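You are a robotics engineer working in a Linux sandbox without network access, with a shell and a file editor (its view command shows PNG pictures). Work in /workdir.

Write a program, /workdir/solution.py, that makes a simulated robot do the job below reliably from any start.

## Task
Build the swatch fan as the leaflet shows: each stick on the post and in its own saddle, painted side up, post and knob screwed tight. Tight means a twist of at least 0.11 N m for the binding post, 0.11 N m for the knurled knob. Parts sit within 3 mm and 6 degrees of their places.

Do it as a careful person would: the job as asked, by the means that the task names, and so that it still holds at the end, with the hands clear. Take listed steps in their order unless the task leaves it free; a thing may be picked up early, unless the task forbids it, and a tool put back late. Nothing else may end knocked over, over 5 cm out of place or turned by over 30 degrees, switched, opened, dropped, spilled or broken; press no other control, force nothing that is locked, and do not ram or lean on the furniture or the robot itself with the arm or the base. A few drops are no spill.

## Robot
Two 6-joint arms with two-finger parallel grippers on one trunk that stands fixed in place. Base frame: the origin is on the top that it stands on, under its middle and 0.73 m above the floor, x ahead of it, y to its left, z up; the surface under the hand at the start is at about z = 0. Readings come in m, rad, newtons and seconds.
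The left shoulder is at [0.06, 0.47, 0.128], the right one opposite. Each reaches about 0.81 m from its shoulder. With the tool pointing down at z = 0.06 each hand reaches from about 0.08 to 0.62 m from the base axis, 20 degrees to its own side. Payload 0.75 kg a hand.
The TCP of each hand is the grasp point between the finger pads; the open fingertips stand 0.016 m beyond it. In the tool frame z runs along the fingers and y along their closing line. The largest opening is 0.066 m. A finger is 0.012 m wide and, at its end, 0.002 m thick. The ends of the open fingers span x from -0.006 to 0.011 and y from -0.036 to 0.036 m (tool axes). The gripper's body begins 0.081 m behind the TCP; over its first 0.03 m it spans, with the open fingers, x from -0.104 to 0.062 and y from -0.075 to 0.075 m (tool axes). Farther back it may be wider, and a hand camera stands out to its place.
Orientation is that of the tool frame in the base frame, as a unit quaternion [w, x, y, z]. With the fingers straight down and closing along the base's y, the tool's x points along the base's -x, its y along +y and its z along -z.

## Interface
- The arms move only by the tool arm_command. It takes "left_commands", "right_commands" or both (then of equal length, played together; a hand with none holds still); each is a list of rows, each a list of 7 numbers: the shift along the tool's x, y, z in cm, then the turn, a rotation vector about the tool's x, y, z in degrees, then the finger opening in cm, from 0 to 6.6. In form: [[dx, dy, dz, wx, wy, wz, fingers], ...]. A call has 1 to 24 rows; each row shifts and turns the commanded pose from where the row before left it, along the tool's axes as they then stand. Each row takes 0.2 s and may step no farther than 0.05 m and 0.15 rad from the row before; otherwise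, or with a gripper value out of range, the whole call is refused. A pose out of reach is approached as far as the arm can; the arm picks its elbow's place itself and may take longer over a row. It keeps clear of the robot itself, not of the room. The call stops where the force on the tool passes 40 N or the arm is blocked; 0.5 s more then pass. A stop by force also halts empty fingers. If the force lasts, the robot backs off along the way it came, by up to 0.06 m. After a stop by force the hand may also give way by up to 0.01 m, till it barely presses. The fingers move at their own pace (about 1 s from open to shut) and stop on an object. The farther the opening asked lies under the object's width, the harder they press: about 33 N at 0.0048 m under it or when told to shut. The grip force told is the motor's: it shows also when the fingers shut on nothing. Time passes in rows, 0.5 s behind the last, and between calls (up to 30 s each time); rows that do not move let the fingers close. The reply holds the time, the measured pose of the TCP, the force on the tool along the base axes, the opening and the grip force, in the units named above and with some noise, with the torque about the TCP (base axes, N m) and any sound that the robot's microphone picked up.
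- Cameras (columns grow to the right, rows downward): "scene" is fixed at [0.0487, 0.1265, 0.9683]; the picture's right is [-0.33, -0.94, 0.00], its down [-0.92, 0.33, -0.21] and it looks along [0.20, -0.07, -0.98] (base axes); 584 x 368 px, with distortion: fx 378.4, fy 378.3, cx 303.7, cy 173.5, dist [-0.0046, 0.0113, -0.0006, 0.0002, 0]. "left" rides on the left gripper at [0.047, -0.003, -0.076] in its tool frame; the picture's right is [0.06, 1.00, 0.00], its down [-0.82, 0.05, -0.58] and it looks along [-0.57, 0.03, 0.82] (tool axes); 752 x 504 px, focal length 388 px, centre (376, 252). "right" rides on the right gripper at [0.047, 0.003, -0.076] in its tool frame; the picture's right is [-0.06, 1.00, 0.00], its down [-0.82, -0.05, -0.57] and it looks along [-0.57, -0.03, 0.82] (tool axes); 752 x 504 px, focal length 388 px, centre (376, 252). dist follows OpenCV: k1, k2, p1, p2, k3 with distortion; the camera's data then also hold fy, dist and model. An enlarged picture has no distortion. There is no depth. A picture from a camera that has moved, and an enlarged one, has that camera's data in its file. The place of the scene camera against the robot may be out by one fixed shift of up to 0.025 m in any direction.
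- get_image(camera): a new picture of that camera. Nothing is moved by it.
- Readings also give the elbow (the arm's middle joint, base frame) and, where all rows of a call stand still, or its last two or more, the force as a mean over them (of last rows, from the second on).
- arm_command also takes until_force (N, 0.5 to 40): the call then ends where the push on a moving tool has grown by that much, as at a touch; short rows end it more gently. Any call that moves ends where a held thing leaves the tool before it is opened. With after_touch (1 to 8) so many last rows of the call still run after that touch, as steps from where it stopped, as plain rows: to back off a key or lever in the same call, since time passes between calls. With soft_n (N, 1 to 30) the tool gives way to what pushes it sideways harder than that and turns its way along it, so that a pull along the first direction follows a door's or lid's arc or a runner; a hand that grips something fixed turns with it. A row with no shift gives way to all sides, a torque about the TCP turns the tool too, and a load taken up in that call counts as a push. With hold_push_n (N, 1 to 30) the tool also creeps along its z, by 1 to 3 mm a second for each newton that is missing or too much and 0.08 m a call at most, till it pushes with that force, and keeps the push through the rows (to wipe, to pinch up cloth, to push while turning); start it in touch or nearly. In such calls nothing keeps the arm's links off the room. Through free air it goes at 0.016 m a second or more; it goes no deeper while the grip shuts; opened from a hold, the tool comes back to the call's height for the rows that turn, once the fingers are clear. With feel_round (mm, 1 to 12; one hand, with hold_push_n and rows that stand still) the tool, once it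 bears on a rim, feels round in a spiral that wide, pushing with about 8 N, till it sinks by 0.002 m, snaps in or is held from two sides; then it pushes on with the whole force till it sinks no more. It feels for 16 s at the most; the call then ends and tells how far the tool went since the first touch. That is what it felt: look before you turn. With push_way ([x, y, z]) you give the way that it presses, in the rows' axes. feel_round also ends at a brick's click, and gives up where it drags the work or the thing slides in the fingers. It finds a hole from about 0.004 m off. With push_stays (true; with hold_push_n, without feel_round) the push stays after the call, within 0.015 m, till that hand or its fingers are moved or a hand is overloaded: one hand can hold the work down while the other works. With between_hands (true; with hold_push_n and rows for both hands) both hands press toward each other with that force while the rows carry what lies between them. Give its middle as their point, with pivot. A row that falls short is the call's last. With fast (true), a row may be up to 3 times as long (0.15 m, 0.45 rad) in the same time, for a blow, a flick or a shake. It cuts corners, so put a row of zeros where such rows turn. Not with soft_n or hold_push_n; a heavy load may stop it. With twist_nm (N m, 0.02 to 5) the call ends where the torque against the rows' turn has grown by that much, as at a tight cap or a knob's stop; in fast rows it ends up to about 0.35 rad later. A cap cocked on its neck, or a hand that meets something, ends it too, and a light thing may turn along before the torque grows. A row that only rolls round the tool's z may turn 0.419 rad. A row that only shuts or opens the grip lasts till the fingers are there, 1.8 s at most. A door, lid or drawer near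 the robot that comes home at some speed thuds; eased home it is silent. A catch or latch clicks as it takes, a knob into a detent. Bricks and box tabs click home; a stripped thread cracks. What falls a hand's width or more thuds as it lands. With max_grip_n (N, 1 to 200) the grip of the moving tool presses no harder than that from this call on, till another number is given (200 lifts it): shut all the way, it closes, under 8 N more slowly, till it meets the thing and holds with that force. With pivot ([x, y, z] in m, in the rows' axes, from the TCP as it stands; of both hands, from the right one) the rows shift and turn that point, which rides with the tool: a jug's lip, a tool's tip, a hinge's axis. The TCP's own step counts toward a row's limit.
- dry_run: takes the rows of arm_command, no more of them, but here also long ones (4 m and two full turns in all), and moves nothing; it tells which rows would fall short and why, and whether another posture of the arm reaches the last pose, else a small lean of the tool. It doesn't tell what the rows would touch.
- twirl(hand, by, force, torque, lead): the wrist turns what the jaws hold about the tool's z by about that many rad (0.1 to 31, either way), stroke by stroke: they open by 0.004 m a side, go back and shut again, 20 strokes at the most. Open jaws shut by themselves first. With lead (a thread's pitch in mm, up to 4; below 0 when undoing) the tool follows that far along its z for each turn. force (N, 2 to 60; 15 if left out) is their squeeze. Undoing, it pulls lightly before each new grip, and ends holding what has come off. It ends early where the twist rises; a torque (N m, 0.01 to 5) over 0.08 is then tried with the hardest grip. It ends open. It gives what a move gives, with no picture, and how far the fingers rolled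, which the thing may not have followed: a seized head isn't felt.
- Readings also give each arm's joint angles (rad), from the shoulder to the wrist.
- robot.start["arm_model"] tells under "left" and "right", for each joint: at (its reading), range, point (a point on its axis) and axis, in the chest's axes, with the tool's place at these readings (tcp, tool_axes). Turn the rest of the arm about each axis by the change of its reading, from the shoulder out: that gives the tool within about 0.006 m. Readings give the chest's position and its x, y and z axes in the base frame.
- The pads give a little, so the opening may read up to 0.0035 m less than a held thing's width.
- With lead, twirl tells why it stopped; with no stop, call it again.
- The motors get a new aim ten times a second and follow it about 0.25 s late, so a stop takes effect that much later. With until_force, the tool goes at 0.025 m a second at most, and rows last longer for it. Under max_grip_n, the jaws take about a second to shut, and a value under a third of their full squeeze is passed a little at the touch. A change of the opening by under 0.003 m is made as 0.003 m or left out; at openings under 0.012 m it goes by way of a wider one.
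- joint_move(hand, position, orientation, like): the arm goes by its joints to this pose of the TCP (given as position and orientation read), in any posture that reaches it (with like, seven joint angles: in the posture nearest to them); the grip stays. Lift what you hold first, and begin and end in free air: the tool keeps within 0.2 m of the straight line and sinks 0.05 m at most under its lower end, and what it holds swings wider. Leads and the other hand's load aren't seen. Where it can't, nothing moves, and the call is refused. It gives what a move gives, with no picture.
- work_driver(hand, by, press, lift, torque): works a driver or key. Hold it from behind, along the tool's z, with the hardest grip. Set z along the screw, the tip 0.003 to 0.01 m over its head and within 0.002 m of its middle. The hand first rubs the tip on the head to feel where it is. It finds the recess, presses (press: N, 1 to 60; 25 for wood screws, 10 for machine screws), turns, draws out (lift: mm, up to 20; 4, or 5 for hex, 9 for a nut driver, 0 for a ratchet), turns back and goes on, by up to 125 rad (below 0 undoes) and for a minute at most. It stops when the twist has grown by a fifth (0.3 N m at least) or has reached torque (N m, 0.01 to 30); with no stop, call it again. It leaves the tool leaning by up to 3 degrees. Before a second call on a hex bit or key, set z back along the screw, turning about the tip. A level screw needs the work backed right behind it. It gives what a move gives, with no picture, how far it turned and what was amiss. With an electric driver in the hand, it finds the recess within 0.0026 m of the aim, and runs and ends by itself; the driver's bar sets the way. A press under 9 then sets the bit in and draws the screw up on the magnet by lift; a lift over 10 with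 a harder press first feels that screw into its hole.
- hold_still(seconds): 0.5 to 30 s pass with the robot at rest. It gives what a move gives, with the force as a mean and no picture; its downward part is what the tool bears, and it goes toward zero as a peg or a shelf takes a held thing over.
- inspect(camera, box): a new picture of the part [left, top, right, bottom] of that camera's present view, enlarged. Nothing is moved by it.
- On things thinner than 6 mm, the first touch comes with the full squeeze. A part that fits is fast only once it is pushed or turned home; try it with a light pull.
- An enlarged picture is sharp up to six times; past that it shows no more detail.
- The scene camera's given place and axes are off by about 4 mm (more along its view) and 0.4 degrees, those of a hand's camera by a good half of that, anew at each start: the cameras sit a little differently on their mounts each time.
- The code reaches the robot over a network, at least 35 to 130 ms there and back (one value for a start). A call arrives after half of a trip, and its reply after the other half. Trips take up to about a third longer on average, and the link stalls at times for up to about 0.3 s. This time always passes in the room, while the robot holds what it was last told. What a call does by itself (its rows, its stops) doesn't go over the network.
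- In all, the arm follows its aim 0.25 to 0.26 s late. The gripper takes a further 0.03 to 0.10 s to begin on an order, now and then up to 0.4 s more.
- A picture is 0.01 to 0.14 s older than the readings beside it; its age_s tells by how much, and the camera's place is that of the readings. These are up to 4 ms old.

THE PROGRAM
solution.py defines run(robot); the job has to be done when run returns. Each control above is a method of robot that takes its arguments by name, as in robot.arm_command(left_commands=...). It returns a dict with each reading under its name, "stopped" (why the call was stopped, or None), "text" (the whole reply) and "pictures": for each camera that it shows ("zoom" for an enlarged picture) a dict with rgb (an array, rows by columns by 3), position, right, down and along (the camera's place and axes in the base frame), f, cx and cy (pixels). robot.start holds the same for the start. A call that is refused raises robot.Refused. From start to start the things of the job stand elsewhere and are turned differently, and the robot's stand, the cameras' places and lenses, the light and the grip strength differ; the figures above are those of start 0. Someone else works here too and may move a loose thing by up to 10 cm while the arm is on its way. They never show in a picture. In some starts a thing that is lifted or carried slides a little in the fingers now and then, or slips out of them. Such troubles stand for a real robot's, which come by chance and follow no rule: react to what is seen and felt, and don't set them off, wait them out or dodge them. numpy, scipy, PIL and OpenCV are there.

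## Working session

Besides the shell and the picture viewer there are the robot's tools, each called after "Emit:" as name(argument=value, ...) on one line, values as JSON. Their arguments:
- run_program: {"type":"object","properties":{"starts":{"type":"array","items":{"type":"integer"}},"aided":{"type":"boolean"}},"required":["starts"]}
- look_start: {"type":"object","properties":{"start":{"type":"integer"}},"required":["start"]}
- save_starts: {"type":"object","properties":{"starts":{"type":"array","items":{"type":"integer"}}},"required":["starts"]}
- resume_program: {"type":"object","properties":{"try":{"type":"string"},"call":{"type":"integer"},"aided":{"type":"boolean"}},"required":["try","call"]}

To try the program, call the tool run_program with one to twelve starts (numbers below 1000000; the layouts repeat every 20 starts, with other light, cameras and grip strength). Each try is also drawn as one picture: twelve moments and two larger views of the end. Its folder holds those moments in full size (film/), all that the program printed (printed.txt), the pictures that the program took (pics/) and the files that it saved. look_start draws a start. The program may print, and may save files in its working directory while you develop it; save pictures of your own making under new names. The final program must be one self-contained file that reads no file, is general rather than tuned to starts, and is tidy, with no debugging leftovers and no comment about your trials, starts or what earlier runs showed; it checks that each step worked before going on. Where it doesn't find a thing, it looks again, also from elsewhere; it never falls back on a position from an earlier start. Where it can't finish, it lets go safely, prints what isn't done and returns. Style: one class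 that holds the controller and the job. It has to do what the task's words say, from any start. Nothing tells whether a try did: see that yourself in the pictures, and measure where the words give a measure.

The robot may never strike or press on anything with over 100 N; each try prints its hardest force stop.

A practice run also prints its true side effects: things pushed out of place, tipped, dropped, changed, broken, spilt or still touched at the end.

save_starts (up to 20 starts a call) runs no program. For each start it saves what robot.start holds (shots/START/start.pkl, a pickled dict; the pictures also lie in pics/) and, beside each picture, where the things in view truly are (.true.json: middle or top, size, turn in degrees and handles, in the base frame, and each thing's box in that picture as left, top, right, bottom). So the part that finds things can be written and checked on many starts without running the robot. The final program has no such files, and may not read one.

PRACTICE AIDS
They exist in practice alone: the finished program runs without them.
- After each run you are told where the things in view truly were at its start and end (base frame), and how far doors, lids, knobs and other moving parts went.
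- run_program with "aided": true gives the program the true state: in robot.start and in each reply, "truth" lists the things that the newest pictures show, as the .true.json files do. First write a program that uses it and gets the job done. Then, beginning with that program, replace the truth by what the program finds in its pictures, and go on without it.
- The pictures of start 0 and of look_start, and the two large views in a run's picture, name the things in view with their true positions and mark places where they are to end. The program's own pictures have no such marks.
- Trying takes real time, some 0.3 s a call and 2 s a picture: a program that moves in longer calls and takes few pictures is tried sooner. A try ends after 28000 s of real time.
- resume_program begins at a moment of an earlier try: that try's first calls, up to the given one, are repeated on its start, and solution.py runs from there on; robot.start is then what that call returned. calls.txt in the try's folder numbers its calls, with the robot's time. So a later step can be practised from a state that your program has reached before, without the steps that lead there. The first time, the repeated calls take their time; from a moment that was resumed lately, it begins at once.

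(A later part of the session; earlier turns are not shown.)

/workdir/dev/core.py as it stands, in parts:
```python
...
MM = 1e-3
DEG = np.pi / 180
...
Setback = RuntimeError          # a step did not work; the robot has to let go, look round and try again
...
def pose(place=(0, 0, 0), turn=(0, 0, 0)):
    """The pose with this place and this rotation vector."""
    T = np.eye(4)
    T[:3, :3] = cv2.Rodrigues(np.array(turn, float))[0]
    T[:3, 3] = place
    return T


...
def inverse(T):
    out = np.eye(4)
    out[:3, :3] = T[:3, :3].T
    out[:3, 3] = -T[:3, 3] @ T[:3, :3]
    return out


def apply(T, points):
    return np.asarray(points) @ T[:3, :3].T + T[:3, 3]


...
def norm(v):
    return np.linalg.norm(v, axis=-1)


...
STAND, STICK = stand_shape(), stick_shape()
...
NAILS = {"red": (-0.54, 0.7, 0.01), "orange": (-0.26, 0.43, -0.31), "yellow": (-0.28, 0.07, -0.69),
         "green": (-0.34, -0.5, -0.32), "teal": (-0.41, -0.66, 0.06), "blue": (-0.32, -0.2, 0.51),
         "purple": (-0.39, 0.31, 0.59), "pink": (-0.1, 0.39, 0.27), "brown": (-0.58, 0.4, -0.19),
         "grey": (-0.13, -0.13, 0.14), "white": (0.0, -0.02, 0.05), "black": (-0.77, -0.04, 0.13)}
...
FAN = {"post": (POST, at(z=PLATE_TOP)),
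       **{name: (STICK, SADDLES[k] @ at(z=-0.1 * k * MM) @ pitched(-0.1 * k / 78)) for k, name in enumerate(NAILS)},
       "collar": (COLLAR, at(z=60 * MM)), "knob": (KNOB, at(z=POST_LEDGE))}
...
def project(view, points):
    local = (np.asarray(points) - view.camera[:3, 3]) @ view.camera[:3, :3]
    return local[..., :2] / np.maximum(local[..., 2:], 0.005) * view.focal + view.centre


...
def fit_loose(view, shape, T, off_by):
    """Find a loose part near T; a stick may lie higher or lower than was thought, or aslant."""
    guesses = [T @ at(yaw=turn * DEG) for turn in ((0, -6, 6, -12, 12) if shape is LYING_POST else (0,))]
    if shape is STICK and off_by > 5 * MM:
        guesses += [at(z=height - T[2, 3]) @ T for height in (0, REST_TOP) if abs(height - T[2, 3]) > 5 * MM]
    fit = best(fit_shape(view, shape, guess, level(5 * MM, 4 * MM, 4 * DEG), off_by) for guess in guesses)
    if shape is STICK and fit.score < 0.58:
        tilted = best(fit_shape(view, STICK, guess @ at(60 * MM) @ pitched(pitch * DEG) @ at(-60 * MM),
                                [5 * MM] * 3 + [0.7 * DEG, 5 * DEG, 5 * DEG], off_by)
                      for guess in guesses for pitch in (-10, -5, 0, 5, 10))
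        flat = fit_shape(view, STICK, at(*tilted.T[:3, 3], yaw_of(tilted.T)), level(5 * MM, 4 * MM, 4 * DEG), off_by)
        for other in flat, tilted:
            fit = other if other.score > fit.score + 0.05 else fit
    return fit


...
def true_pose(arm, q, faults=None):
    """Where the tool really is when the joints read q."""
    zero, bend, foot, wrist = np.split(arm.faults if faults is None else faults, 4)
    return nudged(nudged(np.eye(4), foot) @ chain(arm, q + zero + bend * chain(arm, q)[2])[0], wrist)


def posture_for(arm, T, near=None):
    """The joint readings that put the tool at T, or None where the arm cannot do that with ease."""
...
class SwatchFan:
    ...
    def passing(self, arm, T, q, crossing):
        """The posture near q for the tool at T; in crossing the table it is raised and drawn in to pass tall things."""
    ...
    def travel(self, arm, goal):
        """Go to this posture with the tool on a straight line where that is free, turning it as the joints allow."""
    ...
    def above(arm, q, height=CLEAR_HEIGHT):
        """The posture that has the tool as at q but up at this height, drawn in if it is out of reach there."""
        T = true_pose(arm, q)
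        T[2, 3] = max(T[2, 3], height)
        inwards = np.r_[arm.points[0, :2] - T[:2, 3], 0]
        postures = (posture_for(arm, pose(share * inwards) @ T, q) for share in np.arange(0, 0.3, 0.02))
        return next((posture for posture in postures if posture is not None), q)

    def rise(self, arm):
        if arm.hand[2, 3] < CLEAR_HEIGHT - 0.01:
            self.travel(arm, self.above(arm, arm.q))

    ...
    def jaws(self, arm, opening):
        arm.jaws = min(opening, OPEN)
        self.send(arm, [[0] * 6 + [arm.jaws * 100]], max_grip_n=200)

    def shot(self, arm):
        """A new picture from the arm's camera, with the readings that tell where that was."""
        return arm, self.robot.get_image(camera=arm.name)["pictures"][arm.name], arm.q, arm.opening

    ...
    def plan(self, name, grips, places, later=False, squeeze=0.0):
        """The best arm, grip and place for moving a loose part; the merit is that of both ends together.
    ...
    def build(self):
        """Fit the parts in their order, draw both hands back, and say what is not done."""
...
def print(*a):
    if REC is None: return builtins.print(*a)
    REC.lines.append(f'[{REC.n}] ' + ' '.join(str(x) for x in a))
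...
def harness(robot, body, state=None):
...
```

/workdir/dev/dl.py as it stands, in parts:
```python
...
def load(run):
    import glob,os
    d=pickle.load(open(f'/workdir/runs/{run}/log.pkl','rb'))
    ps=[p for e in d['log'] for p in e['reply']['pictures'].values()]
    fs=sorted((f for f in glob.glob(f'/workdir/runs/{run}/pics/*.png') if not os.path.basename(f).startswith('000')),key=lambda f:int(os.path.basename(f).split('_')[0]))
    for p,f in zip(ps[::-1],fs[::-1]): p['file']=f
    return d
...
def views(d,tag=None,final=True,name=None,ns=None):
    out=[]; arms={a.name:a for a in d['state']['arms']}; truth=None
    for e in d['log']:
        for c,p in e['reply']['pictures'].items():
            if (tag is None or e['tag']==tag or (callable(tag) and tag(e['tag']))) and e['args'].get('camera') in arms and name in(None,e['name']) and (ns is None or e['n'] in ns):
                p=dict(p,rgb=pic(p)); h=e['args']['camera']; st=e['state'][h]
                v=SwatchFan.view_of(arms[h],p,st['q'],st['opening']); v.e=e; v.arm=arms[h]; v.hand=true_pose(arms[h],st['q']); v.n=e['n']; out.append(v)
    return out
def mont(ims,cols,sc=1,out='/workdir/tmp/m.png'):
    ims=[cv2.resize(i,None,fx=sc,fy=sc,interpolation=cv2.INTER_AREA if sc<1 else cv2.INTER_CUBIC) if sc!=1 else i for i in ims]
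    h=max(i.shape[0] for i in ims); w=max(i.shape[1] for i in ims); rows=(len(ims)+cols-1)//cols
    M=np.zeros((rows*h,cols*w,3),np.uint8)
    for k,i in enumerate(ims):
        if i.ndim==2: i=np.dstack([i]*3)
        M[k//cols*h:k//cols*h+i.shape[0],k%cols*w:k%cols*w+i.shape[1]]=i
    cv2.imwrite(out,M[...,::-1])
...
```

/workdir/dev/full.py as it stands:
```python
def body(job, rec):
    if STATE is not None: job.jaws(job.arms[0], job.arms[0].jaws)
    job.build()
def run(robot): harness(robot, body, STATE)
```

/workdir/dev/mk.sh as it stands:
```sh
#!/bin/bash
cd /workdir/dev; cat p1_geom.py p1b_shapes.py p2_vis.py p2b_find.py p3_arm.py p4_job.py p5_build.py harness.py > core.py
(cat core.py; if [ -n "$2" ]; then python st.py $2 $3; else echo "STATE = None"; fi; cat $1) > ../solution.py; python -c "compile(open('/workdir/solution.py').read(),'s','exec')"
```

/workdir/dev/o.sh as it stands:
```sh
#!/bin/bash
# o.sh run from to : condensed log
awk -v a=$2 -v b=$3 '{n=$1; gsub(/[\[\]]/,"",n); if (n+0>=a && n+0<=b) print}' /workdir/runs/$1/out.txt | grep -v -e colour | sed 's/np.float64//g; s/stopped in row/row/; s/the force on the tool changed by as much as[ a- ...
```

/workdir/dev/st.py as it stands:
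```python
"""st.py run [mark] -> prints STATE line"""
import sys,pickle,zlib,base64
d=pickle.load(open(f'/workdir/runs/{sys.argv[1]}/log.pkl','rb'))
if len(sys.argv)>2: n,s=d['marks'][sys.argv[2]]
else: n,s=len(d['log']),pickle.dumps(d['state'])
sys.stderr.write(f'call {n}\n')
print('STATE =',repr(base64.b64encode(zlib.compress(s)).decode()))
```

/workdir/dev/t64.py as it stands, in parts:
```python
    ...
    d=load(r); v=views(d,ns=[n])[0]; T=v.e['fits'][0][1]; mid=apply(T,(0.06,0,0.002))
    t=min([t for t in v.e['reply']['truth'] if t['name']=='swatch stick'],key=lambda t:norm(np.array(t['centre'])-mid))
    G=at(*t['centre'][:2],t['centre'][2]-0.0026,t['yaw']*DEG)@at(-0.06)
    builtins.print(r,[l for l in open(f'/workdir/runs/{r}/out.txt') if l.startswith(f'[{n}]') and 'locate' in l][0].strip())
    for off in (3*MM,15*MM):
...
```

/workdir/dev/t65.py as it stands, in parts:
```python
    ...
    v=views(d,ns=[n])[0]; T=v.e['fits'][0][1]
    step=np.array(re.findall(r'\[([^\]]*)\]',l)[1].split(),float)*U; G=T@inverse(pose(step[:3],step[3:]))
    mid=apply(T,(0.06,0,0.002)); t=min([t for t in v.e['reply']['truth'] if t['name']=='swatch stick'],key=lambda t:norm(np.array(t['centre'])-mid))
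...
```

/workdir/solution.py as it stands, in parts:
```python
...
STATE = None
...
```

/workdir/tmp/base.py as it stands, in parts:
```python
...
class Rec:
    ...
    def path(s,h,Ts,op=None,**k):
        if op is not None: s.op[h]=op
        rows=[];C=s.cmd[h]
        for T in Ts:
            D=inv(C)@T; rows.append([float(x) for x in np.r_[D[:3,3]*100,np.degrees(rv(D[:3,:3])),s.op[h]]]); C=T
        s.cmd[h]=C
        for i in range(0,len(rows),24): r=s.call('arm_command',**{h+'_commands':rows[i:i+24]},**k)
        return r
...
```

```bash
cd /workdir/dev; ./o.sh 032_start18 440 456 150; sed -i 's/if shape is STICK and fit.score < 0.58:/if shape is STICK and fit.score < 0.64:/' p2b_find.py; ./mk.sh full.py; cat > t66.py <<'E'
from dl import *
import core,re,glob,os
core.print=lambda *a:None
cnt=0
for r in sorted(glob.glob('/workdir/runs/042_start*')+['/workdir/runs/032_start18']):
    r=os.path.basename(r); d=load(r)
    ls=[l for l in open(f'/workdir/runs/{r}/out.txt') if ' locate ' in l and l.split()[2] in NAILS and (0.4<float(l.split()[3])<0.65 or l.startswith('[451]'))]
    for l in ls:
        n=int(l[1:l.index(']')]); v=views(d,ns=[n])[0]; T=v.e['fits'][0][1]
        step=np.array(re.findall(r'\[([^\]]*)\]',l)[1].split(),float)*U; G=T@inverse(pose(step[:3],step[3:]))
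        tr=[t for t in v.e['reply']['truth'] if t['name']=='swatch stick']
        mid=apply(T,(0.06,0,0.002)); t=min(tr,key=lambda t:norm(np.array(t['centre'])-mid)) if tr else {'tilt':None}
        f=fit_loose(v,STICK,G,12*MM); cnt+=1
        if abs(f.T[2,:2]).max()>1.5*DEG or norm(f.T[:3,3]-T[:3,3])>2*MM: builtins.print(r,n,l.split()[2:4],np.degrees([T[2,1],T[2,0]]).round(),'->',round(f.score,2),np.degrees([f.T[2,1],f.T[2,0]]).round(),round(f.T[2,3]*1e3),round(T[2,3]*1e3),'true',t['tilt'])
builtins.print(cnt)
E
python t66.py
```

```text
[447] stock {'white': [202.0, 205.0, 15.0, 86, 0.68], 'green': [132.0, 212.0, 15.0, 84, 0.65], 'brown': [304.0, -81.0, 15.0, -79, 0.65], 'pink': [167.
[447] plan yellow ('right', (36.0), 'lean', 12, 'place', array([247., 67., 45.]), 48, 'from', 60)
[451] locate yellow 0.74 243 [ -1.43 0.79 -13.86 0.69 -6.1 -0.6 ] [0.76 0.28 2.5 ] z 0.4
[453] locate yellow 0.74 396 [ 0.22 0.13 -0.6 0. 0.01 0.09] [0.53 0.16 0.79] z -0.2
032_start18 451 ['yellow', '0.74'] [1. 6.] -> 0.74 [0. 6.] 1 0 true 6
042_start402 435 ['red', '0.61'] [0. 0.] -> 0.71 [ 0. -3.] 20 16 true 2
042_start402 744 ['teal', '0.59'] [ 0. -9.] -> 0.59 [ 0. -9.] 25 25 true 9
042_start402 866 ['teal', '0.64'] [  0. -10.] -> 0.58 [ 0. -9.] 25 28 true 9
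042_start402 925 ['teal', '0.59'] [ 1. -9.] -> 0.59 [ 0. -9.] 25 25 true 9
042_start402 986 ['teal', '0.59'] [ 0. -9.] -> 0.59 [-0. -9.] 24 25 true 9
042_start415 769 ['black', '0.62'] [ 7. -2.] -> 0.56 [0. 0.] 17 12 true 0
042_start415 774 ['black', '0.54'] [ 7. -2.] -> 0.6 [-0. -0.] 17 13 true 0
64
```

```bash
cd /workdir/dev; cat > e17.py <<'E'
def body(job, rec):
    rng = np.random.default_rng(int(abs(rec.start['left_position'][0] * 1e4 + rec.start['right_position'][1] * 1e6)))
    names = list(FAN); todo = set(rng.choice(names[1:13], 2, replace=False)) | {names[int(rng.choice([0, 13, 14]))]}
    thread = job.thread
    def drop_or_thread(plan):
        if plan.name in todo:
            todo.discard(plan.name); arm = plan.arm
            job.rise(arm)
            goal = job.above(arm, posture_for(arm, plan.place @ plan.grip)); share = rng.uniform(0, 0.95)
            q = arm.q + share * (goal - arm.q); T = true_pose(arm, q)
            T[:3, 3] = arm.hand[:3, 3] + share * (true_pose(arm, goal)[:3, 3] - arm.hand[:3, 3])
            job.travel(arm, job.passing(arm, T, q, True))
            job.jaws(arm, arm.opening + 8 * MM); job.jaws(arm, 0)
            raise Setback('drop ' + plan.name)
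        thread(plan)
    job.thread = drop_or_thread
    try: job.build()
    finally: del job.thread
_state_of = state_of
def state_of(job): return {k: v for k, v in _state_of(job).items() if k != 'thread'}
def run(robot): harness(robot, body, STATE)
E
./mk.sh e17.py
```

```text
(no output)
```

Emit:
run_program(starts=[501,502,505,507,508,510,512,513,515,517,518,519], aided=true)

```text
start 501: the program ran to its end; ended at 1367 s after 917 calls; force stops 0; side effects: none; picture: runs/045_start501/film.png
truly, at the start (base frame, m): swatch stick middle [0.235, -0.278, 0.018], turned -89.0 degrees; swatch stick middle [0.245, 0.166, 0.018], turned 73.0 degrees; swatch stick middle [0.34, -0.277, 0.018], turned -89.0 degrees; swatch stick middle [0.144, 0.195, 0.018], turned 73.0 degrees; swatch stick middle [0.163, -0.278, 0.018], turned -91.0 degrees; swatch stick middle [0.278, 0.157, 0.018], turned 74.0 degrees; swatch stick middle [0.268, -0.277, 0.018], turned -91.0 degrees; swatch stick middle [0.177, 0.186, 0.018], turned 74.0 degrees; swatch stick middle [0.199, -0.278, 0.018], turned -90.0 degrees; swatch stick middle [0.31, 0.148, 0.018], turned 75.0 degrees; swatch stick middle [0.209, 0.176, 0.018], turned 75.0 degrees; swatch stick middle [0.304, -0.277, 0.018], turned -90.0 degrees; spacer collar middle [0.093, -0.017, 0.005], turned 171.0 degrees; binding post middle [0.143, -0.064, 0.008], turned 117.0 degrees; knurled knob middle [0.141, -0.152, 0.007], turned -3.0 degrees; header sign middle [0.405, -0.445, 0.064], turned -90.0 degrees
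truly, at the end (base frame, m): swatch stick middle [0.258, 0.024, 0.027], turned 76.0 degrees; swatch stick middle [0.272, 0.019, 0.03], turned 62.0 degrees; swatch stick middle [0.284, 0.01, 0.033], turned 48.0 degrees; swatch stick middle [0.294, 0.0, 0.036], turned 34.0 degrees; swatch stick middle [0.301, -0.013, 0.039], turned 20.0 degrees; swatch stick middle [0.355, 0.047, 0.002], turned -30.0 degrees; swatch stick middle [0.268, -0.277, 0.018], turned -91.0 degrees; swatch stick middle [0.177, 0.186, 0.018], turned 74.0 degrees; swatch stick middle [0.199, -0.278, 0.018], turned -90.0 degrees; swatch stick middle [0.097, 0.086, 0.003], turned -60.0 degrees; swatch stick middle [0.209, 0.176, 0.018], turned 75.0 degrees; swatch stick middle [0.304, -0.277, 0.018], turned -90.0 degrees; spacer collar middle [0.093, -0.017, 0.005], turned 171.0 degrees; binding post middle [0.244, -0.034, 0.046], turned -131.0 degrees; knurled knob middle [0.141, -0.152, 0.007], turned -3.0 degrees; open polish bottle middle [0.269, -0.45, 0.033], turned -78.0 degrees
built 6 ['red', 'orange', 'yellow', 'green', 'teal', 'blue', 'purple', 'pink', 'brown', 'grey', 'white', 'black'] ['[439] drop green', '[601] drop blue', '[661] the blue is out of reach', '[723] the blue is out of reach', '[785] the blue is out of reach', '[849] the blue is out of reach', '[909] the blue is out of reach'] calls 917 cpu 186 MB 375

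start 502: the program ran to its end; ended at 1557 s after 1008 calls; force stops 0; side effects: none; picture: runs/045_start502/film.png
truly, at the start (base frame, m): swatch stick middle [0.194, -0.277, 0.018], turned -90.0 degrees; swatch stick middle [0.198, 0.176, 0.018], turned 67.0 degrees; swatch stick middle [0.299, -0.278, 0.018], turned -90.0 degrees; swatch stick middle [0.1, 0.214, 0.018], turned 67.0 degrees; swatch stick middle [0.122, -0.276, 0.018], turned -92.0 degrees; swatch stick middle [0.229, 0.163, 0.018], turned 68.0 degrees; swatch stick middle [0.227, -0.277, 0.018], turned -92.0 degrees; swatch stick middle [0.132, 0.202, 0.018], turned 68.0 degrees; swatch stick middle [0.158, -0.276, 0.018], turned -91.0 degrees; swatch stick middle [0.261, 0.15, 0.018], turned 69.0 degrees; swatch stick middle [0.163, 0.189, 0.018], turned 69.0 degrees; swatch stick middle [0.263, -0.278, 0.018], turned -91.0 degrees; spacer collar middle [0.119, -0.02, 0.005], turned -75.0 degrees; binding post middle [0.281, -0.153, 0.009], turned 124.0 degrees; knurled knob middle [0.33, 0.02, 0.007], turned 18.0 degrees; leaflet middle [0.525, 0.042, 0.133], turned -99.0 degrees
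truly, at the end (base frame, m): swatch stick middle [0.208, 0.023, 0.027], turned 76.0 degrees; swatch stick middle [0.221, 0.019, 0.03], turned 64.0 degrees; swatch stick middle [0.233, 0.01, 0.033], turned 49.0 degrees; swatch stick middle [0.244, 0.0, 0.036], turned 35.0 degrees; swatch stick middle [0.251, -0.013, 0.039], turned 22.0 degrees; swatch stick middle [0.255, -0.012, 0.044], turned 8.0 degrees; swatch stick middle [0.227, -0.277, 0.018], turned -92.0 degrees; swatch stick middle [0.132, 0.202, 0.018], turned 68.0 degrees; swatch stick middle [0.158, -0.276, 0.018], turned -91.0 degrees; swatch stick middle [0.261, 0.15, 0.018], turned 69.0 degrees; swatch stick middle [0.163, 0.189, 0.018], turned 69.0 degrees; swatch stick middle [0.263, -0.278, 0.018], turned -91.0 degrees; spacer collar middle [0.119, -0.02, 0.005], turned -75.0 degrees; binding post middle [0.195, -0.036, 0.046], turned 81.0 degrees; knurled knob middle [0.151, -0.167, 0.007], turned 36.0 degrees; header sign middle [0.355, -0.445, 0.064], turned -90.0 degrees
built 6 ['red', 'orange', 'yellow', 'green', 'teal', 'blue', 'purple', 'pink', 'brown', 'grey', 'white', 'black'] ['[408] drop green', '[458] the green is nowhere to be seen', '[510] the green is nowhere to be seen', '[562] the green is nowhere to be seen', '[746] drop blue', '[796] the blue is nowhere to be seen', '[846] the blue is nowhere to be seen', '[898] the blue is nowhere to be seen', '[950] the blue is nowhere to be seen', '[1000] the blue is nowhere to be seen'] calls 1008 cpu 210 MB 377

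start 505: the program ran to its end; ended at 1952 s after 1359 calls; force stops 3, the hardest at 53 N; side effects: none; picture: runs/045_start505/film.png
truly, at the start (base frame, m): swatch stick middle [0.243, -0.24, 0.018], turned -71.0 degrees; swatch stick middle [0.286, 0.201, 0.018], turned 120.0 degrees; swatch stick middle [0.343, -0.208, 0.018], turned -71.0 degrees; swatch stick middle [0.196, 0.146, 0.018], turned 120.0 degrees; swatch stick middle [0.174, -0.262, 0.018], turned -73.0 degrees; swatch stick middle [0.314, 0.219, 0.018], turned 121.0 degrees; swatch stick middle [0.274, -0.23, 0.018], turned -73.0 degrees; swatch stick middle [0.225, 0.164, 0.018], turned 121.0 degrees; swatch stick middle [0.209, -0.251, 0.018], turned -72.0 degrees; swatch stick middle [0.343, 0.236, 0.018], turned 122.0 degrees; swatch stick middle [0.254, 0.182, 0.018], turned 122.0 degrees; swatch stick middle [0.309, -0.219, 0.018], turned -72.0 degrees; spacer collar middle [0.436, -0.293, 0.005], turned -101.0 degrees; binding post middle [0.363, 0.02, 0.009], turned 59.0 degrees; knurled knob middle [0.104, 0.029, 0.007], turned 134.0 degrees; stick rest middle [0.258, -0.233, 0.008], turned -72.0 degrees
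truly, at the end (base frame, m): swatch stick middle [0.21, 0.028, 0.027], turned 72.0 degrees; swatch stick middle [0.223, 0.022, 0.03], turned 58.0 degrees; swatch stick middle [0.234, 0.013, 0.033], turned 44.0 degrees; swatch stick middle [0.243, 0.002, 0.036], turned 31.0 degrees; swatch stick middle [0.248, -0.011, 0.039], turned 16.0 degrees; swatch stick middle [0.251, -0.027, 0.042], turned 2.0 degrees; swatch stick middle [0.25, -0.04, 0.045], turned -12.0 degrees; swatch stick middle [0.245, -0.055, 0.048], turned -26.0 degrees; swatch stick middle [0.237, -0.067, 0.051], turned -41.0 degrees; swatch stick middle [0.227, -0.077, 0.055], turned -54.0 degrees; swatch stick middle [0.213, -0.084, 0.058], turned -68.0 degrees; swatch stick middle [0.2, -0.087, 0.061], turned -82.0 degrees; spacer collar middle [0.192, -0.029, 0.064], turned 12.0 degrees; binding post middle [0.191, -0.029, 0.046], turned -179.0 degrees; knurled knob middle [0.191, -0.029, 0.078], turned 37.0 degrees; header sign middle [0.355, -0.445, 0.064], turned -90.0 degrees
built 15 [] ['[329] drop orange', '[401] row 2 (right hand): the force on the tool passed its l', '[477] row 2 (left hand): the force on the tool passed its li', '[561] row 1 (left hand): the force on the tool passed its li', '[669] drop yellow', '[1184] drop knob'] calls 1359 cpu 208 MB 438

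start 507: the program ran to its end; ended at 1677 s after 1172 calls; force stops 0; side effects: none; picture: runs/045_start507/film.png
truly, at the start (base frame, m): swatch stick middle [0.235, -0.215, 0.018], turned -78.0 degrees; swatch stick middle [0.232, 0.273, 0.018], turned 89.0 degrees; swatch stick middle [0.338, -0.195, 0.018], turned -78.0 degrees; swatch stick middle [0.127, 0.274, 0.018], turned 89.0 degrees; swatch stick middle [0.164, -0.228, 0.018], turned -80.0 degrees; swatch stick middle [0.266, 0.273, 0.018], turned 90.0 degrees; swatch stick middle [0.267, -0.208, 0.018], turned -80.0 degrees; swatch stick middle [0.161, 0.274, 0.018], turned 90.0 degrees; swatch stick middle [0.199, -0.221, 0.018], turned -79.0 degrees; swatch stick middle [0.3, 0.273, 0.018], turned 91.0 degrees; swatch stick middle [0.195, 0.273, 0.018], turned 91.0 degrees; swatch stick middle [0.302, -0.202, 0.018], turned -79.0 degrees; spacer collar middle [0.333, 0.045, 0.005], turned 167.0 degrees; binding post middle [0.087, 0.053, 0.009], turned 165.0 degrees; knurled knob middle [0.247, -0.107, 0.007], turned -5.0 degrees; leaflet middle [0.486, 0.075, 0.133], turned -92.0 degrees
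truly, at the end (base frame, m): swatch stick middle [0.214, 0.076, 0.027], turned 70.0 degrees; swatch stick middle [0.227, 0.07, 0.03], turned 57.0 degrees; swatch stick middle [0.237, 0.06, 0.033], turned 42.0 degrees; swatch stick middle [0.246, 0.048, 0.036], turned 29.0 degrees; swatch stick middle [0.251, 0.034, 0.039], turned 14.0 degrees; swatch stick middle [0.253, 0.02, 0.042], turned 0.0 degrees; swatch stick middle [0.252, 0.006, 0.045], turned -14.0 degrees; swatch stick middle [0.246, -0.008, 0.048], turned -28.0 degrees; swatch stick middle [0.239, -0.02, 0.051], turned -42.0 degrees; swatch stick middle [0.227, -0.029, 0.055], turned -55.0 degrees; swatch stick middle [0.214, -0.037, 0.058], turned -69.0 degrees; swatch stick middle [0.2, -0.039, 0.061], turned -84.0 degrees; spacer collar middle [0.194, 0.02, 0.064], turned 21.0 degrees; binding post middle [0.193, 0.02, 0.046], turned 95.0 degrees; knurled knob middle [0.193, 0.02, 0.078], turned -7.0 degrees; header sign middle [0.355, -0.395, 0.064], turned -90.0 degrees
built 15 [] ['[319] drop red', '[462] drop yellow', '[991] drop knob'] calls 1172 cpu 161 MB 428

start 508: the program ran to its end; ended at 2403 s after 1737 calls; force stops 0; side effects: none; picture: runs/045_start508/film.png
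truly, at the start (base frame, m): swatch stick middle [0.192, -0.183, 0.018], turned -97.0 degrees; swatch stick middle [0.329, 0.203, 0.018], turned 84.0 degrees; swatch stick middle [0.296, -0.197, 0.018], turned -97.0 degrees; swatch stick middle [0.224, 0.212, 0.018], turned 84.0 degrees; swatch stick middle [0.121, -0.174, 0.018], turned -99.0 degrees; swatch stick middle [0.363, 0.201, 0.018], turned 85.0 degrees; swatch stick middle [0.225, -0.187, 0.018], turned -99.0 degrees; swatch stick middle [0.258, 0.209, 0.018], turned 85.0 degrees; swatch stick middle [0.156, -0.178, 0.018], turned -98.0 degrees; swatch stick middle [0.397, 0.198, 0.018], turned 86.0 degrees; swatch stick middle [0.292, 0.206, 0.018], turned 86.0 degrees; swatch stick middle [0.261, -0.192, 0.018], turned -98.0 degrees; spacer collar middle [0.468, 0.313, 0.005], turned -65.0 degrees; binding post middle [0.139, -0.023, 0.009], turned -134.0 degrees; knurled knob middle [0.356, -0.153, 0.007], turned -65.0 degrees; fan stand middle [0.275, 0.015, 0.032], turned -90.0 degrees
truly, at the end (base frame, m): swatch stick middle [0.273, 0.073, 0.027], turned 69.0 degrees; swatch stick middle [0.286, 0.065, 0.03], turned 56.0 degrees; swatch stick middle [0.297, 0.056, 0.033], turned 41.0 degrees; swatch stick middle [0.306, 0.044, 0.036], turned 28.0 degrees; swatch stick middle [0.311, 0.03, 0.039], turned 14.0 degrees; swatch stick middle [0.312, 0.016, 0.042], turned 0.0 degrees; swatch stick middle [0.31, 0.001, 0.045], turned -15.0 degrees; swatch stick middle [0.305, -0.013, 0.048], turned -29.0 degrees; swatch stick middle [0.297, -0.024, 0.051], turned -42.0 degrees; swatch stick middle [0.286, -0.034, 0.055], turned -57.0 degrees; swatch stick middle [0.273, -0.04, 0.058], turned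 -70.0 degrees; swatch stick middle [0.259, -0.044, 0.061], turned -84.0 degrees; spacer collar middle [0.253, 0.016, 0.064], turned -90.0 degrees; binding post middle [0.253, 0.016, 0.046], turned -5.0 degrees; knurled knob middle [0.253, 0.016, 0.078], turned 32.0 degrees; open polish bottle middle [0.269, -0.4, 0.033], turned -78.0 degrees
built 15 [] ['[152] drop post', '[270] a part has slipped out of the fingers', '[364] a part has slipped out of the fingers', '[488] a part has slipped out of the fingers', '[584] a part has slipped out of the fingers', '[970] drop purple', '[1081] a part has slipped out of the fingers', '[1270] drop brown', '[1640] a part has slipped out of the fingers'] calls 1737 cpu 266 MB 490

start 510: the program ran to its end; ended at 1294 s after 809 calls; force stops 0; side effects: none; picture: runs/045_start510/film.png
truly, at the start (base frame, m): swatch stick middle [0.268, -0.253, 0.018], turned -90.0 degrees; swatch stick middle [0.31, 0.215, 0.018], turned 80.0 degrees; swatch stick middle [0.373, -0.255, 0.018], turned -90.0 degrees; swatch stick middle [0.206, 0.232, 0.018], turned 80.0 degrees; swatch stick middle [0.196, -0.251, 0.018], turned -92.0 degrees; swatch stick middle [0.343, 0.209, 0.018], turned 81.0 degrees; swatch stick middle [0.301, -0.253, 0.018], turned -92.0 degrees; swatch stick middle [0.24, 0.226, 0.018], turned 81.0 degrees; swatch stick middle [0.232, -0.252, 0.018], turned -91.0 degrees; swatch stick middle [0.377, 0.204, 0.018], turned 82.0 degrees; swatch stick middle [0.273, 0.221, 0.018], turned 82.0 degrees; swatch stick middle [0.337, -0.254, 0.018], turned -91.0 degrees; spacer collar middle [0.227, 0.093, 0.005], turned 21.0 degrees; binding post middle [0.101, -0.003, 0.008], turned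 125.0 degrees; knurled knob middle [0.31, 0.089, 0.007], turned 101.0 degrees; stick rest middle [0.291, 0.216, 0.008], turned -99.0 degrees
truly, at the end (base frame, m): swatch stick middle [0.26, 0.026, 0.027], turned 74.0 degrees; swatch stick middle [0.273, 0.021, 0.03], turned 61.0 degrees; swatch stick middle [0.285, 0.012, 0.033], turned 45.0 degrees; swatch stick middle [0.294, 0.001, 0.036], turned 33.0 degrees; swatch stick middle [0.3, -0.013, 0.039], turned 18.0 degrees; swatch stick middle [0.326, 0.07, 0.023], turned 39.0 degrees; swatch stick middle [0.301, -0.253, 0.018], turned -92.0 degrees; swatch stick middle [0.24, 0.226, 0.018], turned 81.0 degrees; swatch stick middle [0.232, -0.252, 0.018], turned -91.0 degrees; swatch stick middle [0.377, 0.204, 0.018], turned 82.0 degrees; swatch stick middle [0.273, 0.221, 0.018], turned 82.0 degrees; swatch stick middle [0.337, -0.254, 0.018], turned -91.0 degrees; spacer collar middle [0.227, 0.093, 0.005], turned 21.0 degrees; binding post middle [0.243, -0.031, 0.046], turned -6.0 degrees; knurled knob middle [0.125, -0.076, 0.007], turned 161.0 degrees; open polish bottle middle [0.269, -0.45, 0.033], turned -78.0 degrees
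built 6 ['red', 'orange', 'yellow', 'green', 'teal', 'blue', 'purple', 'pink', 'brown', 'grey', 'white', 'black'] ['[292] drop red', '[551] drop blue', '[599] the blue is nowhere to be seen', '[649] the blue is nowhere to be seen', '[699] the blue is nowhere to be seen', '[749] the blue is nowhere to be seen', '[801] the blue is nowhere to be seen'] calls 809 cpu 158 MB 373

start 512: the program ran to its end; ended at 1007 s after 664 calls; force stops 0; side effects: none; picture: runs/045_start512/film.png
truly, at the start (base frame, m): swatch stick middle [0.197, -0.243, 0.018], turned -85.0 degrees; swatch stick middle [0.215, 0.164, 0.018], turned 103.0 degrees; swatch stick middle [0.302, -0.235, 0.018], turned -85.0 degrees; swatch stick middle [0.113, 0.138, 0.018], turned 103.0 degrees; swatch stick middle [0.126, -0.248, 0.018], turned -87.0 degrees; swatch stick middle [0.247, 0.172, 0.018], turned 104.0 degrees; swatch stick middle [0.23, -0.24, 0.018], turned -87.0 degrees; swatch stick middle [0.146, 0.146, 0.018], turned 104.0 degrees; swatch stick middle [0.161, -0.245, 0.018], turned -86.0 degrees; swatch stick middle [0.28, 0.181, 0.018], turned 105.0 degrees; swatch stick middle [0.179, 0.154, 0.018], turned 105.0 degrees; swatch stick middle [0.266, -0.238, 0.018], turned -86.0 degrees; spacer collar middle [0.149, -0.069, 0.005], turned -164.0 degrees; binding post middle [0.169, 0.271, 0.009], turned -10.0 degrees; knurled knob middle [0.403, -0.011, 0.007], turned -80.0 degrees; header sign middle [0.405, -0.445, 0.064], turned -90.0 degrees
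truly, at the end (base frame, m): swatch stick middle [0.259, 0.025, 0.027], turned 75.0 degrees; swatch stick middle [0.273, 0.019, 0.03], turned 61.0 degrees; swatch stick middle [0.285, 0.012, 0.033], turned 48.0 degrees; swatch stick middle [0.295, 0.0, 0.036], turned 34.0 degrees; swatch stick middle [0.29, -0.052, 0.037], turned 8.0 degrees; swatch stick middle [0.247, 0.172, 0.018], turned 104.0 degrees; swatch stick middle [0.23, -0.24, 0.018], turned -87.0 degrees; swatch stick middle [0.146, 0.146, 0.018], turned 104.0 degrees; swatch stick middle [0.161, -0.245, 0.018], turned -86.0 degrees; swatch stick middle [0.28, 0.181, 0.018], turned 105.0 degrees; swatch stick middle [0.179, 0.154, 0.018], turned 105.0 degrees; swatch stick middle [0.266, -0.238, 0.018], turned -86.0 degrees; spacer collar middle [0.149, -0.069, 0.005], turned -164.0 degrees; binding post middle [0.244, -0.033, 0.046], turned 118.0 degrees; knurled knob middle [0.403, -0.011, 0.007], turned -80.0 degrees; open polish bottle middle [0.269, -0.45, 0.033], turned -78.0 degrees
built 5 ['red', 'orange', 'yellow', 'green', 'teal', 'blue', 'purple', 'pink', 'brown', 'grey', 'white', 'black'] ['[399] drop teal', '[450] the teal is nowhere to be seen', '[502] the teal is nowhere to be seen', '[554] the teal is nowhere to be seen', '[604] the teal is nowhere to be seen', '[656] the teal is nowhere to be seen'] calls 664 cpu 131 MB 356

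start 513: the program ran to its end; ended at 1674 s after 1200 calls; force stops 0; side effects: none; picture: runs/045_start513/film.png
truly, at the start (base frame, m): swatch stick middle [0.29, -0.25, 0.018], turned -91.0 degrees; swatch stick middle [0.329, 0.182, 0.018], turned 89.0 degrees; swatch stick middle [0.395, -0.253, 0.018], turned -91.0 degrees; swatch stick middle [0.224, 0.182, 0.018], turned 89.0 degrees; swatch stick middle [0.218, -0.247, 0.018], turned -93.0 degrees; swatch stick middle [0.363, 0.182, 0.018], turned 90.0 degrees; swatch stick middle [0.323, -0.251, 0.018], turned -93.0 degrees; swatch stick middle [0.258, 0.182, 0.018], turned 90.0 degrees; swatch stick middle [0.254, -0.248, 0.018], turned -92.0 degrees; swatch stick middle [0.396, 0.182, 0.018], turned 91.0 degrees; swatch stick middle [0.291, 0.182, 0.018], turned 91.0 degrees; swatch stick middle [0.359, -0.252, 0.018], turned -92.0 degrees; spacer collar middle [0.513, -0.239, 0.005], turned 70.0 degrees; binding post middle [0.144, 0.107, 0.008], turned 71.0 degrees; knurled knob middle [0.125, -0.087, 0.007], turned 50.0 degrees; stick rest middle [0.307, -0.248, 0.008], turned -92.0 degrees
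truly, at the end (base frame, m): swatch stick middle [0.259, 0.027, 0.027], turned 74.0 degrees; swatch stick middle [0.273, 0.021, 0.03], turned 60.0 degrees; swatch stick middle [0.284, 0.011, 0.033], turned 46.0 degrees; swatch stick middle [0.294, 0.001, 0.036], turned 32.0 degrees; swatch stick middle [0.3, -0.013, 0.039], turned 19.0 degrees; swatch stick middle [0.303, -0.027, 0.042], turned 4.0 degrees; swatch stick middle [0.302, -0.041, 0.045], turned -10.0 degrees; swatch stick middle [0.297, -0.055, 0.048], turned -24.0 degrees; swatch stick middle [0.291, -0.068, 0.051], turned -38.0 degrees; swatch stick middle [0.28, -0.078, 0.055], turned -52.0 degrees; swatch stick middle [0.267, -0.086, 0.058], turned -66.0 degrees; swatch stick middle [0.254, -0.09, 0.061], turned -80.0 degrees; spacer collar middle [0.243, -0.031, 0.064], turned -25.0 degrees; binding post middle [0.243, -0.031, 0.046], turned 82.0 degrees; knurled knob middle [0.243, -0.031, 0.078], turned 82.0 degrees; open polish bottle middle [0.269, -0.45, 0.033], turned -78.0 degrees
built 15 [] ['[234] drop red', '[557] drop blue', '[987] drop collar'] calls 1200 cpu 161 MB 426

start 515: the program ran to its end; ended at 2180 s after 1518 calls; force stops 0; side effects: none; picture: runs/045_start515/film.png
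truly, at the start (base frame, m): swatch stick middle [0.2, -0.224, 0.018], turned -75.0 degrees; swatch stick middle [0.15, 0.26, 0.018], turned 109.0 degrees; swatch stick middle [0.302, -0.198, 0.018], turned -75.0 degrees; swatch stick middle [0.051, 0.225, 0.018], turned 109.0 degrees; swatch stick middle [0.131, -0.242, 0.018], turned -77.0 degrees; swatch stick middle [0.182, 0.272, 0.018], turned 110.0 degrees; swatch stick middle [0.232, -0.216, 0.018], turned -77.0 degrees; swatch stick middle [0.083, 0.236, 0.018], turned 110.0 degrees; swatch stick middle [0.166, -0.233, 0.018], turned -76.0 degrees; swatch stick middle [0.214, 0.283, 0.018], turned 111.0 degrees; swatch stick middle [0.115, 0.248, 0.018], turned 111.0 degrees; swatch stick middle [0.267, -0.207, 0.018], turned -76.0 degrees; spacer collar middle [0.37, 0.01, 0.005], turned -99.0 degrees; binding post middle [0.105, -0.016, 0.008], turned 63.0 degrees; knurled knob middle [0.333, -0.038, 0.007], turned 34.0 degrees; leaflet middle [0.496, 0.019, 0.133], turned -90.0 degrees
truly, at the end (base frame, m): swatch stick middle [0.211, 0.077, 0.027], turned 75.0 degrees; swatch stick middle [0.224, 0.071, 0.03], turned 60.0 degrees; swatch stick middle [0.236, 0.063, 0.033], turned 46.0 degrees; swatch stick middle [0.245, 0.052, 0.036], turned 32.0 degrees; swatch stick middle [0.252, 0.037, 0.039], turned 18.0 degrees; swatch stick middle [0.254, 0.023, 0.042], turned 4.0 degrees; swatch stick middle [0.254, 0.009, 0.045], turned -10.0 degrees; swatch stick middle [0.25, -0.005, 0.048], turned -24.0 degrees; swatch stick middle [0.242, -0.018, 0.051], turned -38.0 degrees; swatch stick middle [0.231, -0.028, 0.055], turned -51.0 degrees; swatch stick middle [0.22, -0.036, 0.058], turned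 -66.0 degrees; swatch stick middle [0.205, -0.039, 0.061], turned -80.0 degrees; spacer collar middle [0.195, 0.019, 0.064], turned -21.0 degrees; binding post middle [0.195, 0.019, 0.046], turned 65.0 degrees; knurled knob middle [0.174, -0.014, 0.019], turned 129.0 degrees; header sign middle [0.355, -0.395, 0.064], turned -90.0 degrees
built 14 ['red', 'orange', 'yellow', 'green', 'teal', 'blue', 'purple', 'pink', 'brown', 'grey', 'white', 'black'] ['[299] a part has slipped out of the fingers', '[558] a part has slipped out of the fingers', '[671] drop blue', '[813] a part has slipped out of the fingers', '[1257] drop knob', '[1306] the knob is nowhere to be seen', '[1358] the knob is nowhere to be seen', '[1410] the knob is nowhere to be seen', '[1460] the knob is nowhere to be seen', '[1510] the knob is nowhere to be seen'] calls 1518 cpu 331 MB 455

start 517: the program ran to its end; ended at 1894 s after 1348 calls; force stops 0; side effects: none; picture: runs/045_start517/film.png
truly, at the start (base frame, m): swatch stick middle [0.251, -0.19, 0.018], turned -88.0 degrees; swatch stick middle [0.25, 0.204, 0.018], turned 79.0 degrees; swatch stick middle [0.356, -0.188, 0.018], turned -88.0 degrees; swatch stick middle [0.146, 0.222, 0.018], turned 79.0 degrees; swatch stick middle [0.179, -0.192, 0.018], turned -90.0 degrees; swatch stick middle [0.283, 0.198, 0.018], turned 80.0 degrees; swatch stick middle [0.284, -0.19, 0.018], turned -90.0 degrees; swatch stick middle [0.18, 0.216, 0.018], turned 80.0 degrees; swatch stick middle [0.215, -0.191, 0.018], turned -89.0 degrees; swatch stick middle [0.316, 0.192, 0.018], turned 81.0 degrees; swatch stick middle [0.213, 0.21, 0.018], turned 81.0 degrees; swatch stick middle [0.32, -0.189, 0.018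], turned -89.0 degrees; spacer collar middle [0.117, 0.048, 0.005], turned 149.0 degrees; binding post middle [0.348, 0.084, 0.009], turned 62.0 degrees; knurled knob middle [0.072, -0.081, 0.007], turned -42.0 degrees; stick rest middle [0.231, 0.205, 0.008], turned -100.0 degrees
truly, at the end (base frame, m): swatch stick middle [0.208, 0.083, 0.027], turned 69.0 degrees; swatch stick middle [0.22, 0.076, 0.03], turned 54.0 degrees; swatch stick middle [0.232, 0.066, 0.033], turned 41.0 degrees; swatch stick middle [0.239, 0.054, 0.036], turned 26.0 degrees; swatch stick middle [0.245, 0.039, 0.039], turned 13.0 degrees; swatch stick middle [0.246, 0.025, 0.042], turned -1.0 degrees; swatch stick middle [0.244, 0.011, 0.045], turned -16.0 degrees; swatch stick middle [0.238, -0.003, 0.048], turned -30.0 degrees; swatch stick middle [0.23, -0.015, 0.051], turned -44.0 degrees; swatch stick middle [0.218, -0.024, 0.055], turned -57.0 degrees; swatch stick middle [0.205, -0.03, 0.058], turned -71.0 degrees; swatch stick middle [0.191, -0.033, 0.061], turned -86.0 degrees; spacer collar middle [0.186, 0.027, 0.064], turned 30.0 degrees; binding post middle [0.186, 0.027, 0.046], turned -52.0 degrees; knurled knob middle [0.186, 0.027, 0.078], turned -152.0 degrees; header sign middle [0.355, -0.395, 0.064], turned -90.0 degrees
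built 15 [] ['[228] the post is not on its thread', '[402] drop orange', '[518] drop yellow', '[1093] drop collar'] calls 1348 cpu 178 MB 435

start 518: the program ran to its end; ended at 1145 s after 712 calls; force stops 0; side effects: none; picture: runs/045_start518/film.png
truly, at the start (base frame, m): swatch stick middle [0.347, -0.135, 0.018], turned -78.0 degrees; swatch stick middle [0.24, 0.26, 0.018], turned 84.0 degrees; swatch stick middle [0.45, -0.115, 0.018], turned -78.0 degrees; swatch stick middle [0.135, 0.27, 0.018], turned 84.0 degrees; swatch stick middle [0.277, -0.148, 0.018], turned -80.0 degrees; swatch stick middle [0.274, 0.257, 0.018], turned 85.0 degrees; swatch stick middle [0.38, -0.129, 0.018], turned -80.0 degrees; swatch stick middle [0.169, 0.267, 0.018], turned 85.0 degrees; swatch stick middle [0.312, -0.141, 0.018], turned -79.0 degrees; swatch stick middle [0.307, 0.254, 0.018], turned 86.0 degrees; swatch stick middle [0.203, 0.264, 0.018], turned 86.0 degrees; swatch stick middle [0.415, -0.122, 0.018], turned -79.0 degrees; spacer collar middle [0.386, 0.063, 0.005], turned 34.0 degrees; binding post middle [0.451, 0.215, 0.009], turned -125.0 degrees; knurled knob middle [0.099, 0.029, 0.007], turned 21.0 degrees; stick rest middle [0.363, -0.13, 0.008], turned -79.0 degrees
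truly, at the end (base frame, m): swatch stick middle [0.257, 0.126, 0.027], turned 74.0 degrees; swatch stick middle [0.271, 0.12, 0.03], turned 61.0 degrees; swatch stick middle [0.255, -0.04, 0.042], turned -94.0 degrees; swatch stick middle [0.135, 0.27, 0.018], turned 84.0 degrees; swatch stick middle [0.277, -0.148, 0.018], turned -80.0 degrees; swatch stick middle [0.156, -0.008, 0.003], turned -81.0 degrees; swatch stick middle [0.379, -0.129, 0.018], turned -81.0 degrees; swatch stick middle [0.169, 0.267, 0.018], turned 85.0 degrees; swatch stick middle [0.312, -0.142, 0.018], turned -79.0 degrees; swatch stick middle [0.307, 0.254, 0.018], turned 86.0 degrees; swatch stick middle [0.203, 0.264, 0.018], turned 86.0 degrees; swatch stick middle [0.415, -0.122, 0.018], turned -79.0 degrees; spacer collar middle [0.373, 0.178, 0.005], turned 26.0 degrees; binding post middle [0.242, 0.068, 0.046], turned -143.0 degrees; knurled knob middle [0.099, 0.029, 0.007], turned 21.0 degrees; open polish bottle middle [0.269, -0.35, 0.033], turned -78.0 degrees
built 3 ['red', 'orange', 'yellow', 'green', 'teal', 'blue', 'purple', 'pink', 'brown', 'grey', 'white', 'black'] ['[287] drop red', '[456] a part has slipped out of the fingers', '[506] the yellow is nowhere to be seen', '[556] the yellow is nowhere to be seen', '[606] the yellow is nowhere to be seen', '[654] the yellow is nowhere to be seen', '[704] the yellow is nowhere to be seen'] calls 712 cpu 152 MB 347

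start 519: the program ran to its end; ended at 1375 s after 910 calls; force stops 0; side effects: none; picture: runs/045_start519/film.png
truly, at the start (base frame, m): swatch stick middle [0.3, -0.083, 0.018], turned -82.0 degrees; swatch stick middle [0.299, 0.331, 0.018], turned 110.0 degrees; swatch stick middle [0.404, -0.069, 0.018], turned -82.0 degrees; swatch stick middle [0.201, 0.294, 0.018], turned 110.0 degrees; swatch stick middle [0.229, -0.092, 0.018], turned -84.0 degrees; swatch stick middle [0.331, 0.343, 0.018], turned 111.0 degrees; swatch stick middle [0.333, -0.079, 0.018], turned -84.0 degrees; swatch stick middle [0.232, 0.306, 0.018], turned 111.0 degrees; swatch stick middle [0.265, -0.087, 0.018], turned -83.0 degrees; swatch stick middle [0.362, 0.355, 0.018], turned 112.0 degrees; swatch stick middle [0.264, 0.318, 0.018], turned 112.0 degrees; swatch stick middle [0.369, -0.074, 0.018], turned -83.0 degrees; spacer collar middle [0.351, 0.046, 0.005], turned 42.0 degrees; binding post middle [0.089, 0.315, 0.008], turned 129.0 degrees; knurled knob middle [0.332, 0.136, 0.007], turned -50.0 degrees; stick rest middle [0.316, -0.079, 0.008], turned -83.0 degrees
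truly, at the end (base frame, m): swatch stick middle [0.211, 0.177, 0.027], turned 74.0 degrees; swatch stick middle [0.226, 0.171, 0.03], turned 59.0 degrees; swatch stick middle [0.237, 0.162, 0.033], turned 45.0 degrees; swatch stick middle [0.245, 0.151, 0.036], turned 32.0 degrees; swatch stick middle [0.251, 0.138, 0.039], turned 18.0 degrees; swatch stick middle [0.306, 0.228, 0.002], turned 40.0 degrees; swatch stick middle [0.333, -0.079, 0.018], turned -84.0 degrees; swatch stick middle [0.384, 0.169, 0.003], turned -60.0 degrees; swatch stick middle [0.265, -0.087, 0.018], turned -83.0 degrees; swatch stick middle [0.362, 0.355, 0.018], turned 112.0 degrees; swatch stick middle [0.264, 0.318, 0.018], turned 112.0 degrees; swatch stick middle [0.369, -0.074, 0.018], turned -83.0 degrees; spacer collar middle [0.351, 0.046, 0.005], turned 42.0 degrees; binding post middle [0.195, 0.119, 0.046], turned 12.0 degrees; knurled knob middle [0.157, -0.045, 0.007], turned -110.0 degrees; header sign middle [0.355, -0.295, 0.064], turned -90.0 degrees
built 6 ['red', 'orange', 'yellow', 'green', 'teal', 'blue', 'purple', 'pink', 'brown', 'grey', 'white', 'black'] ['[113] the post is not between the fingers', '[592] drop blue', '[653] the blue is out of reach', '[715] the blue is out of reach', '[777] the blue is out of reach', '[839] the blue is out of reach', '[902] the blue is out of reach'] calls 910 cpu 197 MB 369
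```

```bash
cd /workdir/dev; cat > t67.py <<'E'
from dl import *
import glob,os
runs=sorted(glob.glob('/workdir/runs/03[2-9]_start*')+glob.glob('/workdir/runs/04[0-5]_start*')); out=[]; per={}
for r in runs:
    try: d=pickle.load(open(r+'/log.pkl','rb'))
    except Exception: continue
    S=d['state']['stand']; shut=None; k=0
    for e in d['log']:
        rp=e['reply']
        for h in('left','right'):
            rows=e['args'].get(h+'_commands')
            if rows and len(rows)==1 and rows[0][6]==0 and not any(rows[0][:6]): shut=(rp['time'],np.array(rp[h+'_position']))
            if rows and 'left the tool' in (rp.get('stopped') or '') and shut:
                p=np.array(rp[h+'_position']); k+=1
                out.append(f"{os.path.basename(r)[:3]}.{r.split('start')[1]} {e['tag'][:3]} t{rp['time']-shut[0]:.1f} d{norm(p-shut[1])*1e3:.0f} s{norm(p[:2]-S[:2,3])*1e3:.0f} z{p[2]*1e3:.0f}")
    if k: per[os.path.basename(r)]=k
builtins.print(' | '.join(out)); builtins.print(len(runs),len(per),len(out))
E
python t67.py; python - <<'E'
from dl import *
ims=[]
for r in (502,510,512,518,501,519,515):
    d=pickle.load(open(f'/workdir/runs/045_start{r}/log.pkl','rb'))
    ns=[e['n'] for e in d['log'] if e['name']=='get_image'][-20:]
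    d=load(f'045_start{r}'); vs=views(d,ns=ns); S=d['state']['stand']; c=apply(S,(0.04,0,0.03))
    tgt={501:(0.355,0.047,0),519:(0.306,0.228,0),518:(.255,-.04,.04),510:(.31,.04,.02)}.get(r,c)
    v=min(vs,key=lambda v:norm(project(v,tgt)-(376,150))); u,w=project(v,tgt).astype(int); u=np.clip(u,130,622); w=np.clip(w,110,394)
    im=cv2.resize(v.rgb[w-110:w+110,u-130:u+130],None,fx=1.5,fy=1.5,interpolation=cv2.INTER_CUBIC); cv2.putText(im,str(r),(4,20),0,.7,(255,0,0),2); ims.append(im)
    last={}
    for e in d['log'][-120:]:
        for t in e['reply'].get('truth',[]) or []:
            if t['name']=='swatch stick' and t['tilt']>3 or t['name']=='knurled knob' and r==515: last[tuple(np.round(t['centre'],2))]=(np.round(np.array(t['centre'])*1e3).tolist(),t['yaw'],t['tilt'])
    builtins.print(r,list(last.values()))
mont(ims,4,1)
E
```

```text
032.10 pos t10.0 d10 s20 z35 | 032.16 kno t2.6 d35 s191 z54 | 032.18 yel t18.9 d3 s203 z18 | 032.5 gre t1.5 d7 s137 z32 | 033.106 red t3.3 d97 s193 z123 | 033.117 whi t3.7 d99 s142 z123 | 035.106  t14.3 d150 s137 z95 | 035.106 whi t3.6 d94 s172 z121 | 035.106 whi t14.5 d150 s161 z95 | 035.106 gre t14.3 d151 s188 z98 | 035.106 gre t4.6 d124 s203 z124 | 035.106 gre t14.3 d151 s176 z97 | 035.106 gre t13.9 d149 s161 z105 | 035.106 gre t14.2 d139 s193 z103 | 035.106 gre t14.3 d149 s157 z99 | 035.106 gre t14.5 d151 s154 z96 | 035.106 gre t15.0 d148 s181 z99 | 037.106  t14.4 d144 s172 z128 | 039.203 pos t2.0 d24 s386 z38 | 040.203 pos t3.3 d98 s82 z113 | 040.203 pos t2.1 d24 s136 z40 | 040.203 pos t2.4 d23 s91 z34 | 040.211 yel t3.8 d101 s209 z128 | 040.215 pos t3.3 d107 s147 z122 | 040.215 gre t4.3 d93 s231 z107 | 042.400 pos t13.9 d10 s20 z34 | 042.402 pos t1.9 d25 s90 z34 | 042.402 red t3.4 d96 s181 z122 | 042.402 red t4.6 d100 s225 z120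 | 042.402 tea t3.4 d98 s188 z123 | 042.404 pur t3.8 d101 s154 z128 | 042.406 pos t12.2 d14 s21 z28 | 042.406 tea t5.7 d179 s65 z123 | 045.508 pos t11.0 d13 s3 z37 | 045.508 pos t13.4 d12 s26 z34 | 045.508 pos t13.6 d12 s23 z31 | 045.508 pos t13.8 d13 s20 z32 | 045.508 pur t13.5 d151 s129 z109 | 045.508 kno t14.2 d9 s17 z97 | 045.515 red t2.3 d26 s156 z42 | 045.515 tea t3.6 d96 s216 z122 | 045.515 pur t3.0 d92 s197 z119 | 045.518 yel t8.6 d172 s86 z125
79 19 43
502 [([255.0, -12.0, 44.0], 8.0, 7)]
510 [([326.0, 70.0, 23.0], 39.0, 38)]
512 [([290.0, -52.0, 37.0], 8.0, 138)]
518 [([255.0, -40.0, 42.0], -94.0, 37)]
501 [([355.0, 47.0, 2.0], -30.0, 179)]
519 [([306.0, 228.0, 2.0], 40.0, 179)]
515 [([174.0, -14.0, 19.0], 129.0, 0)]
```

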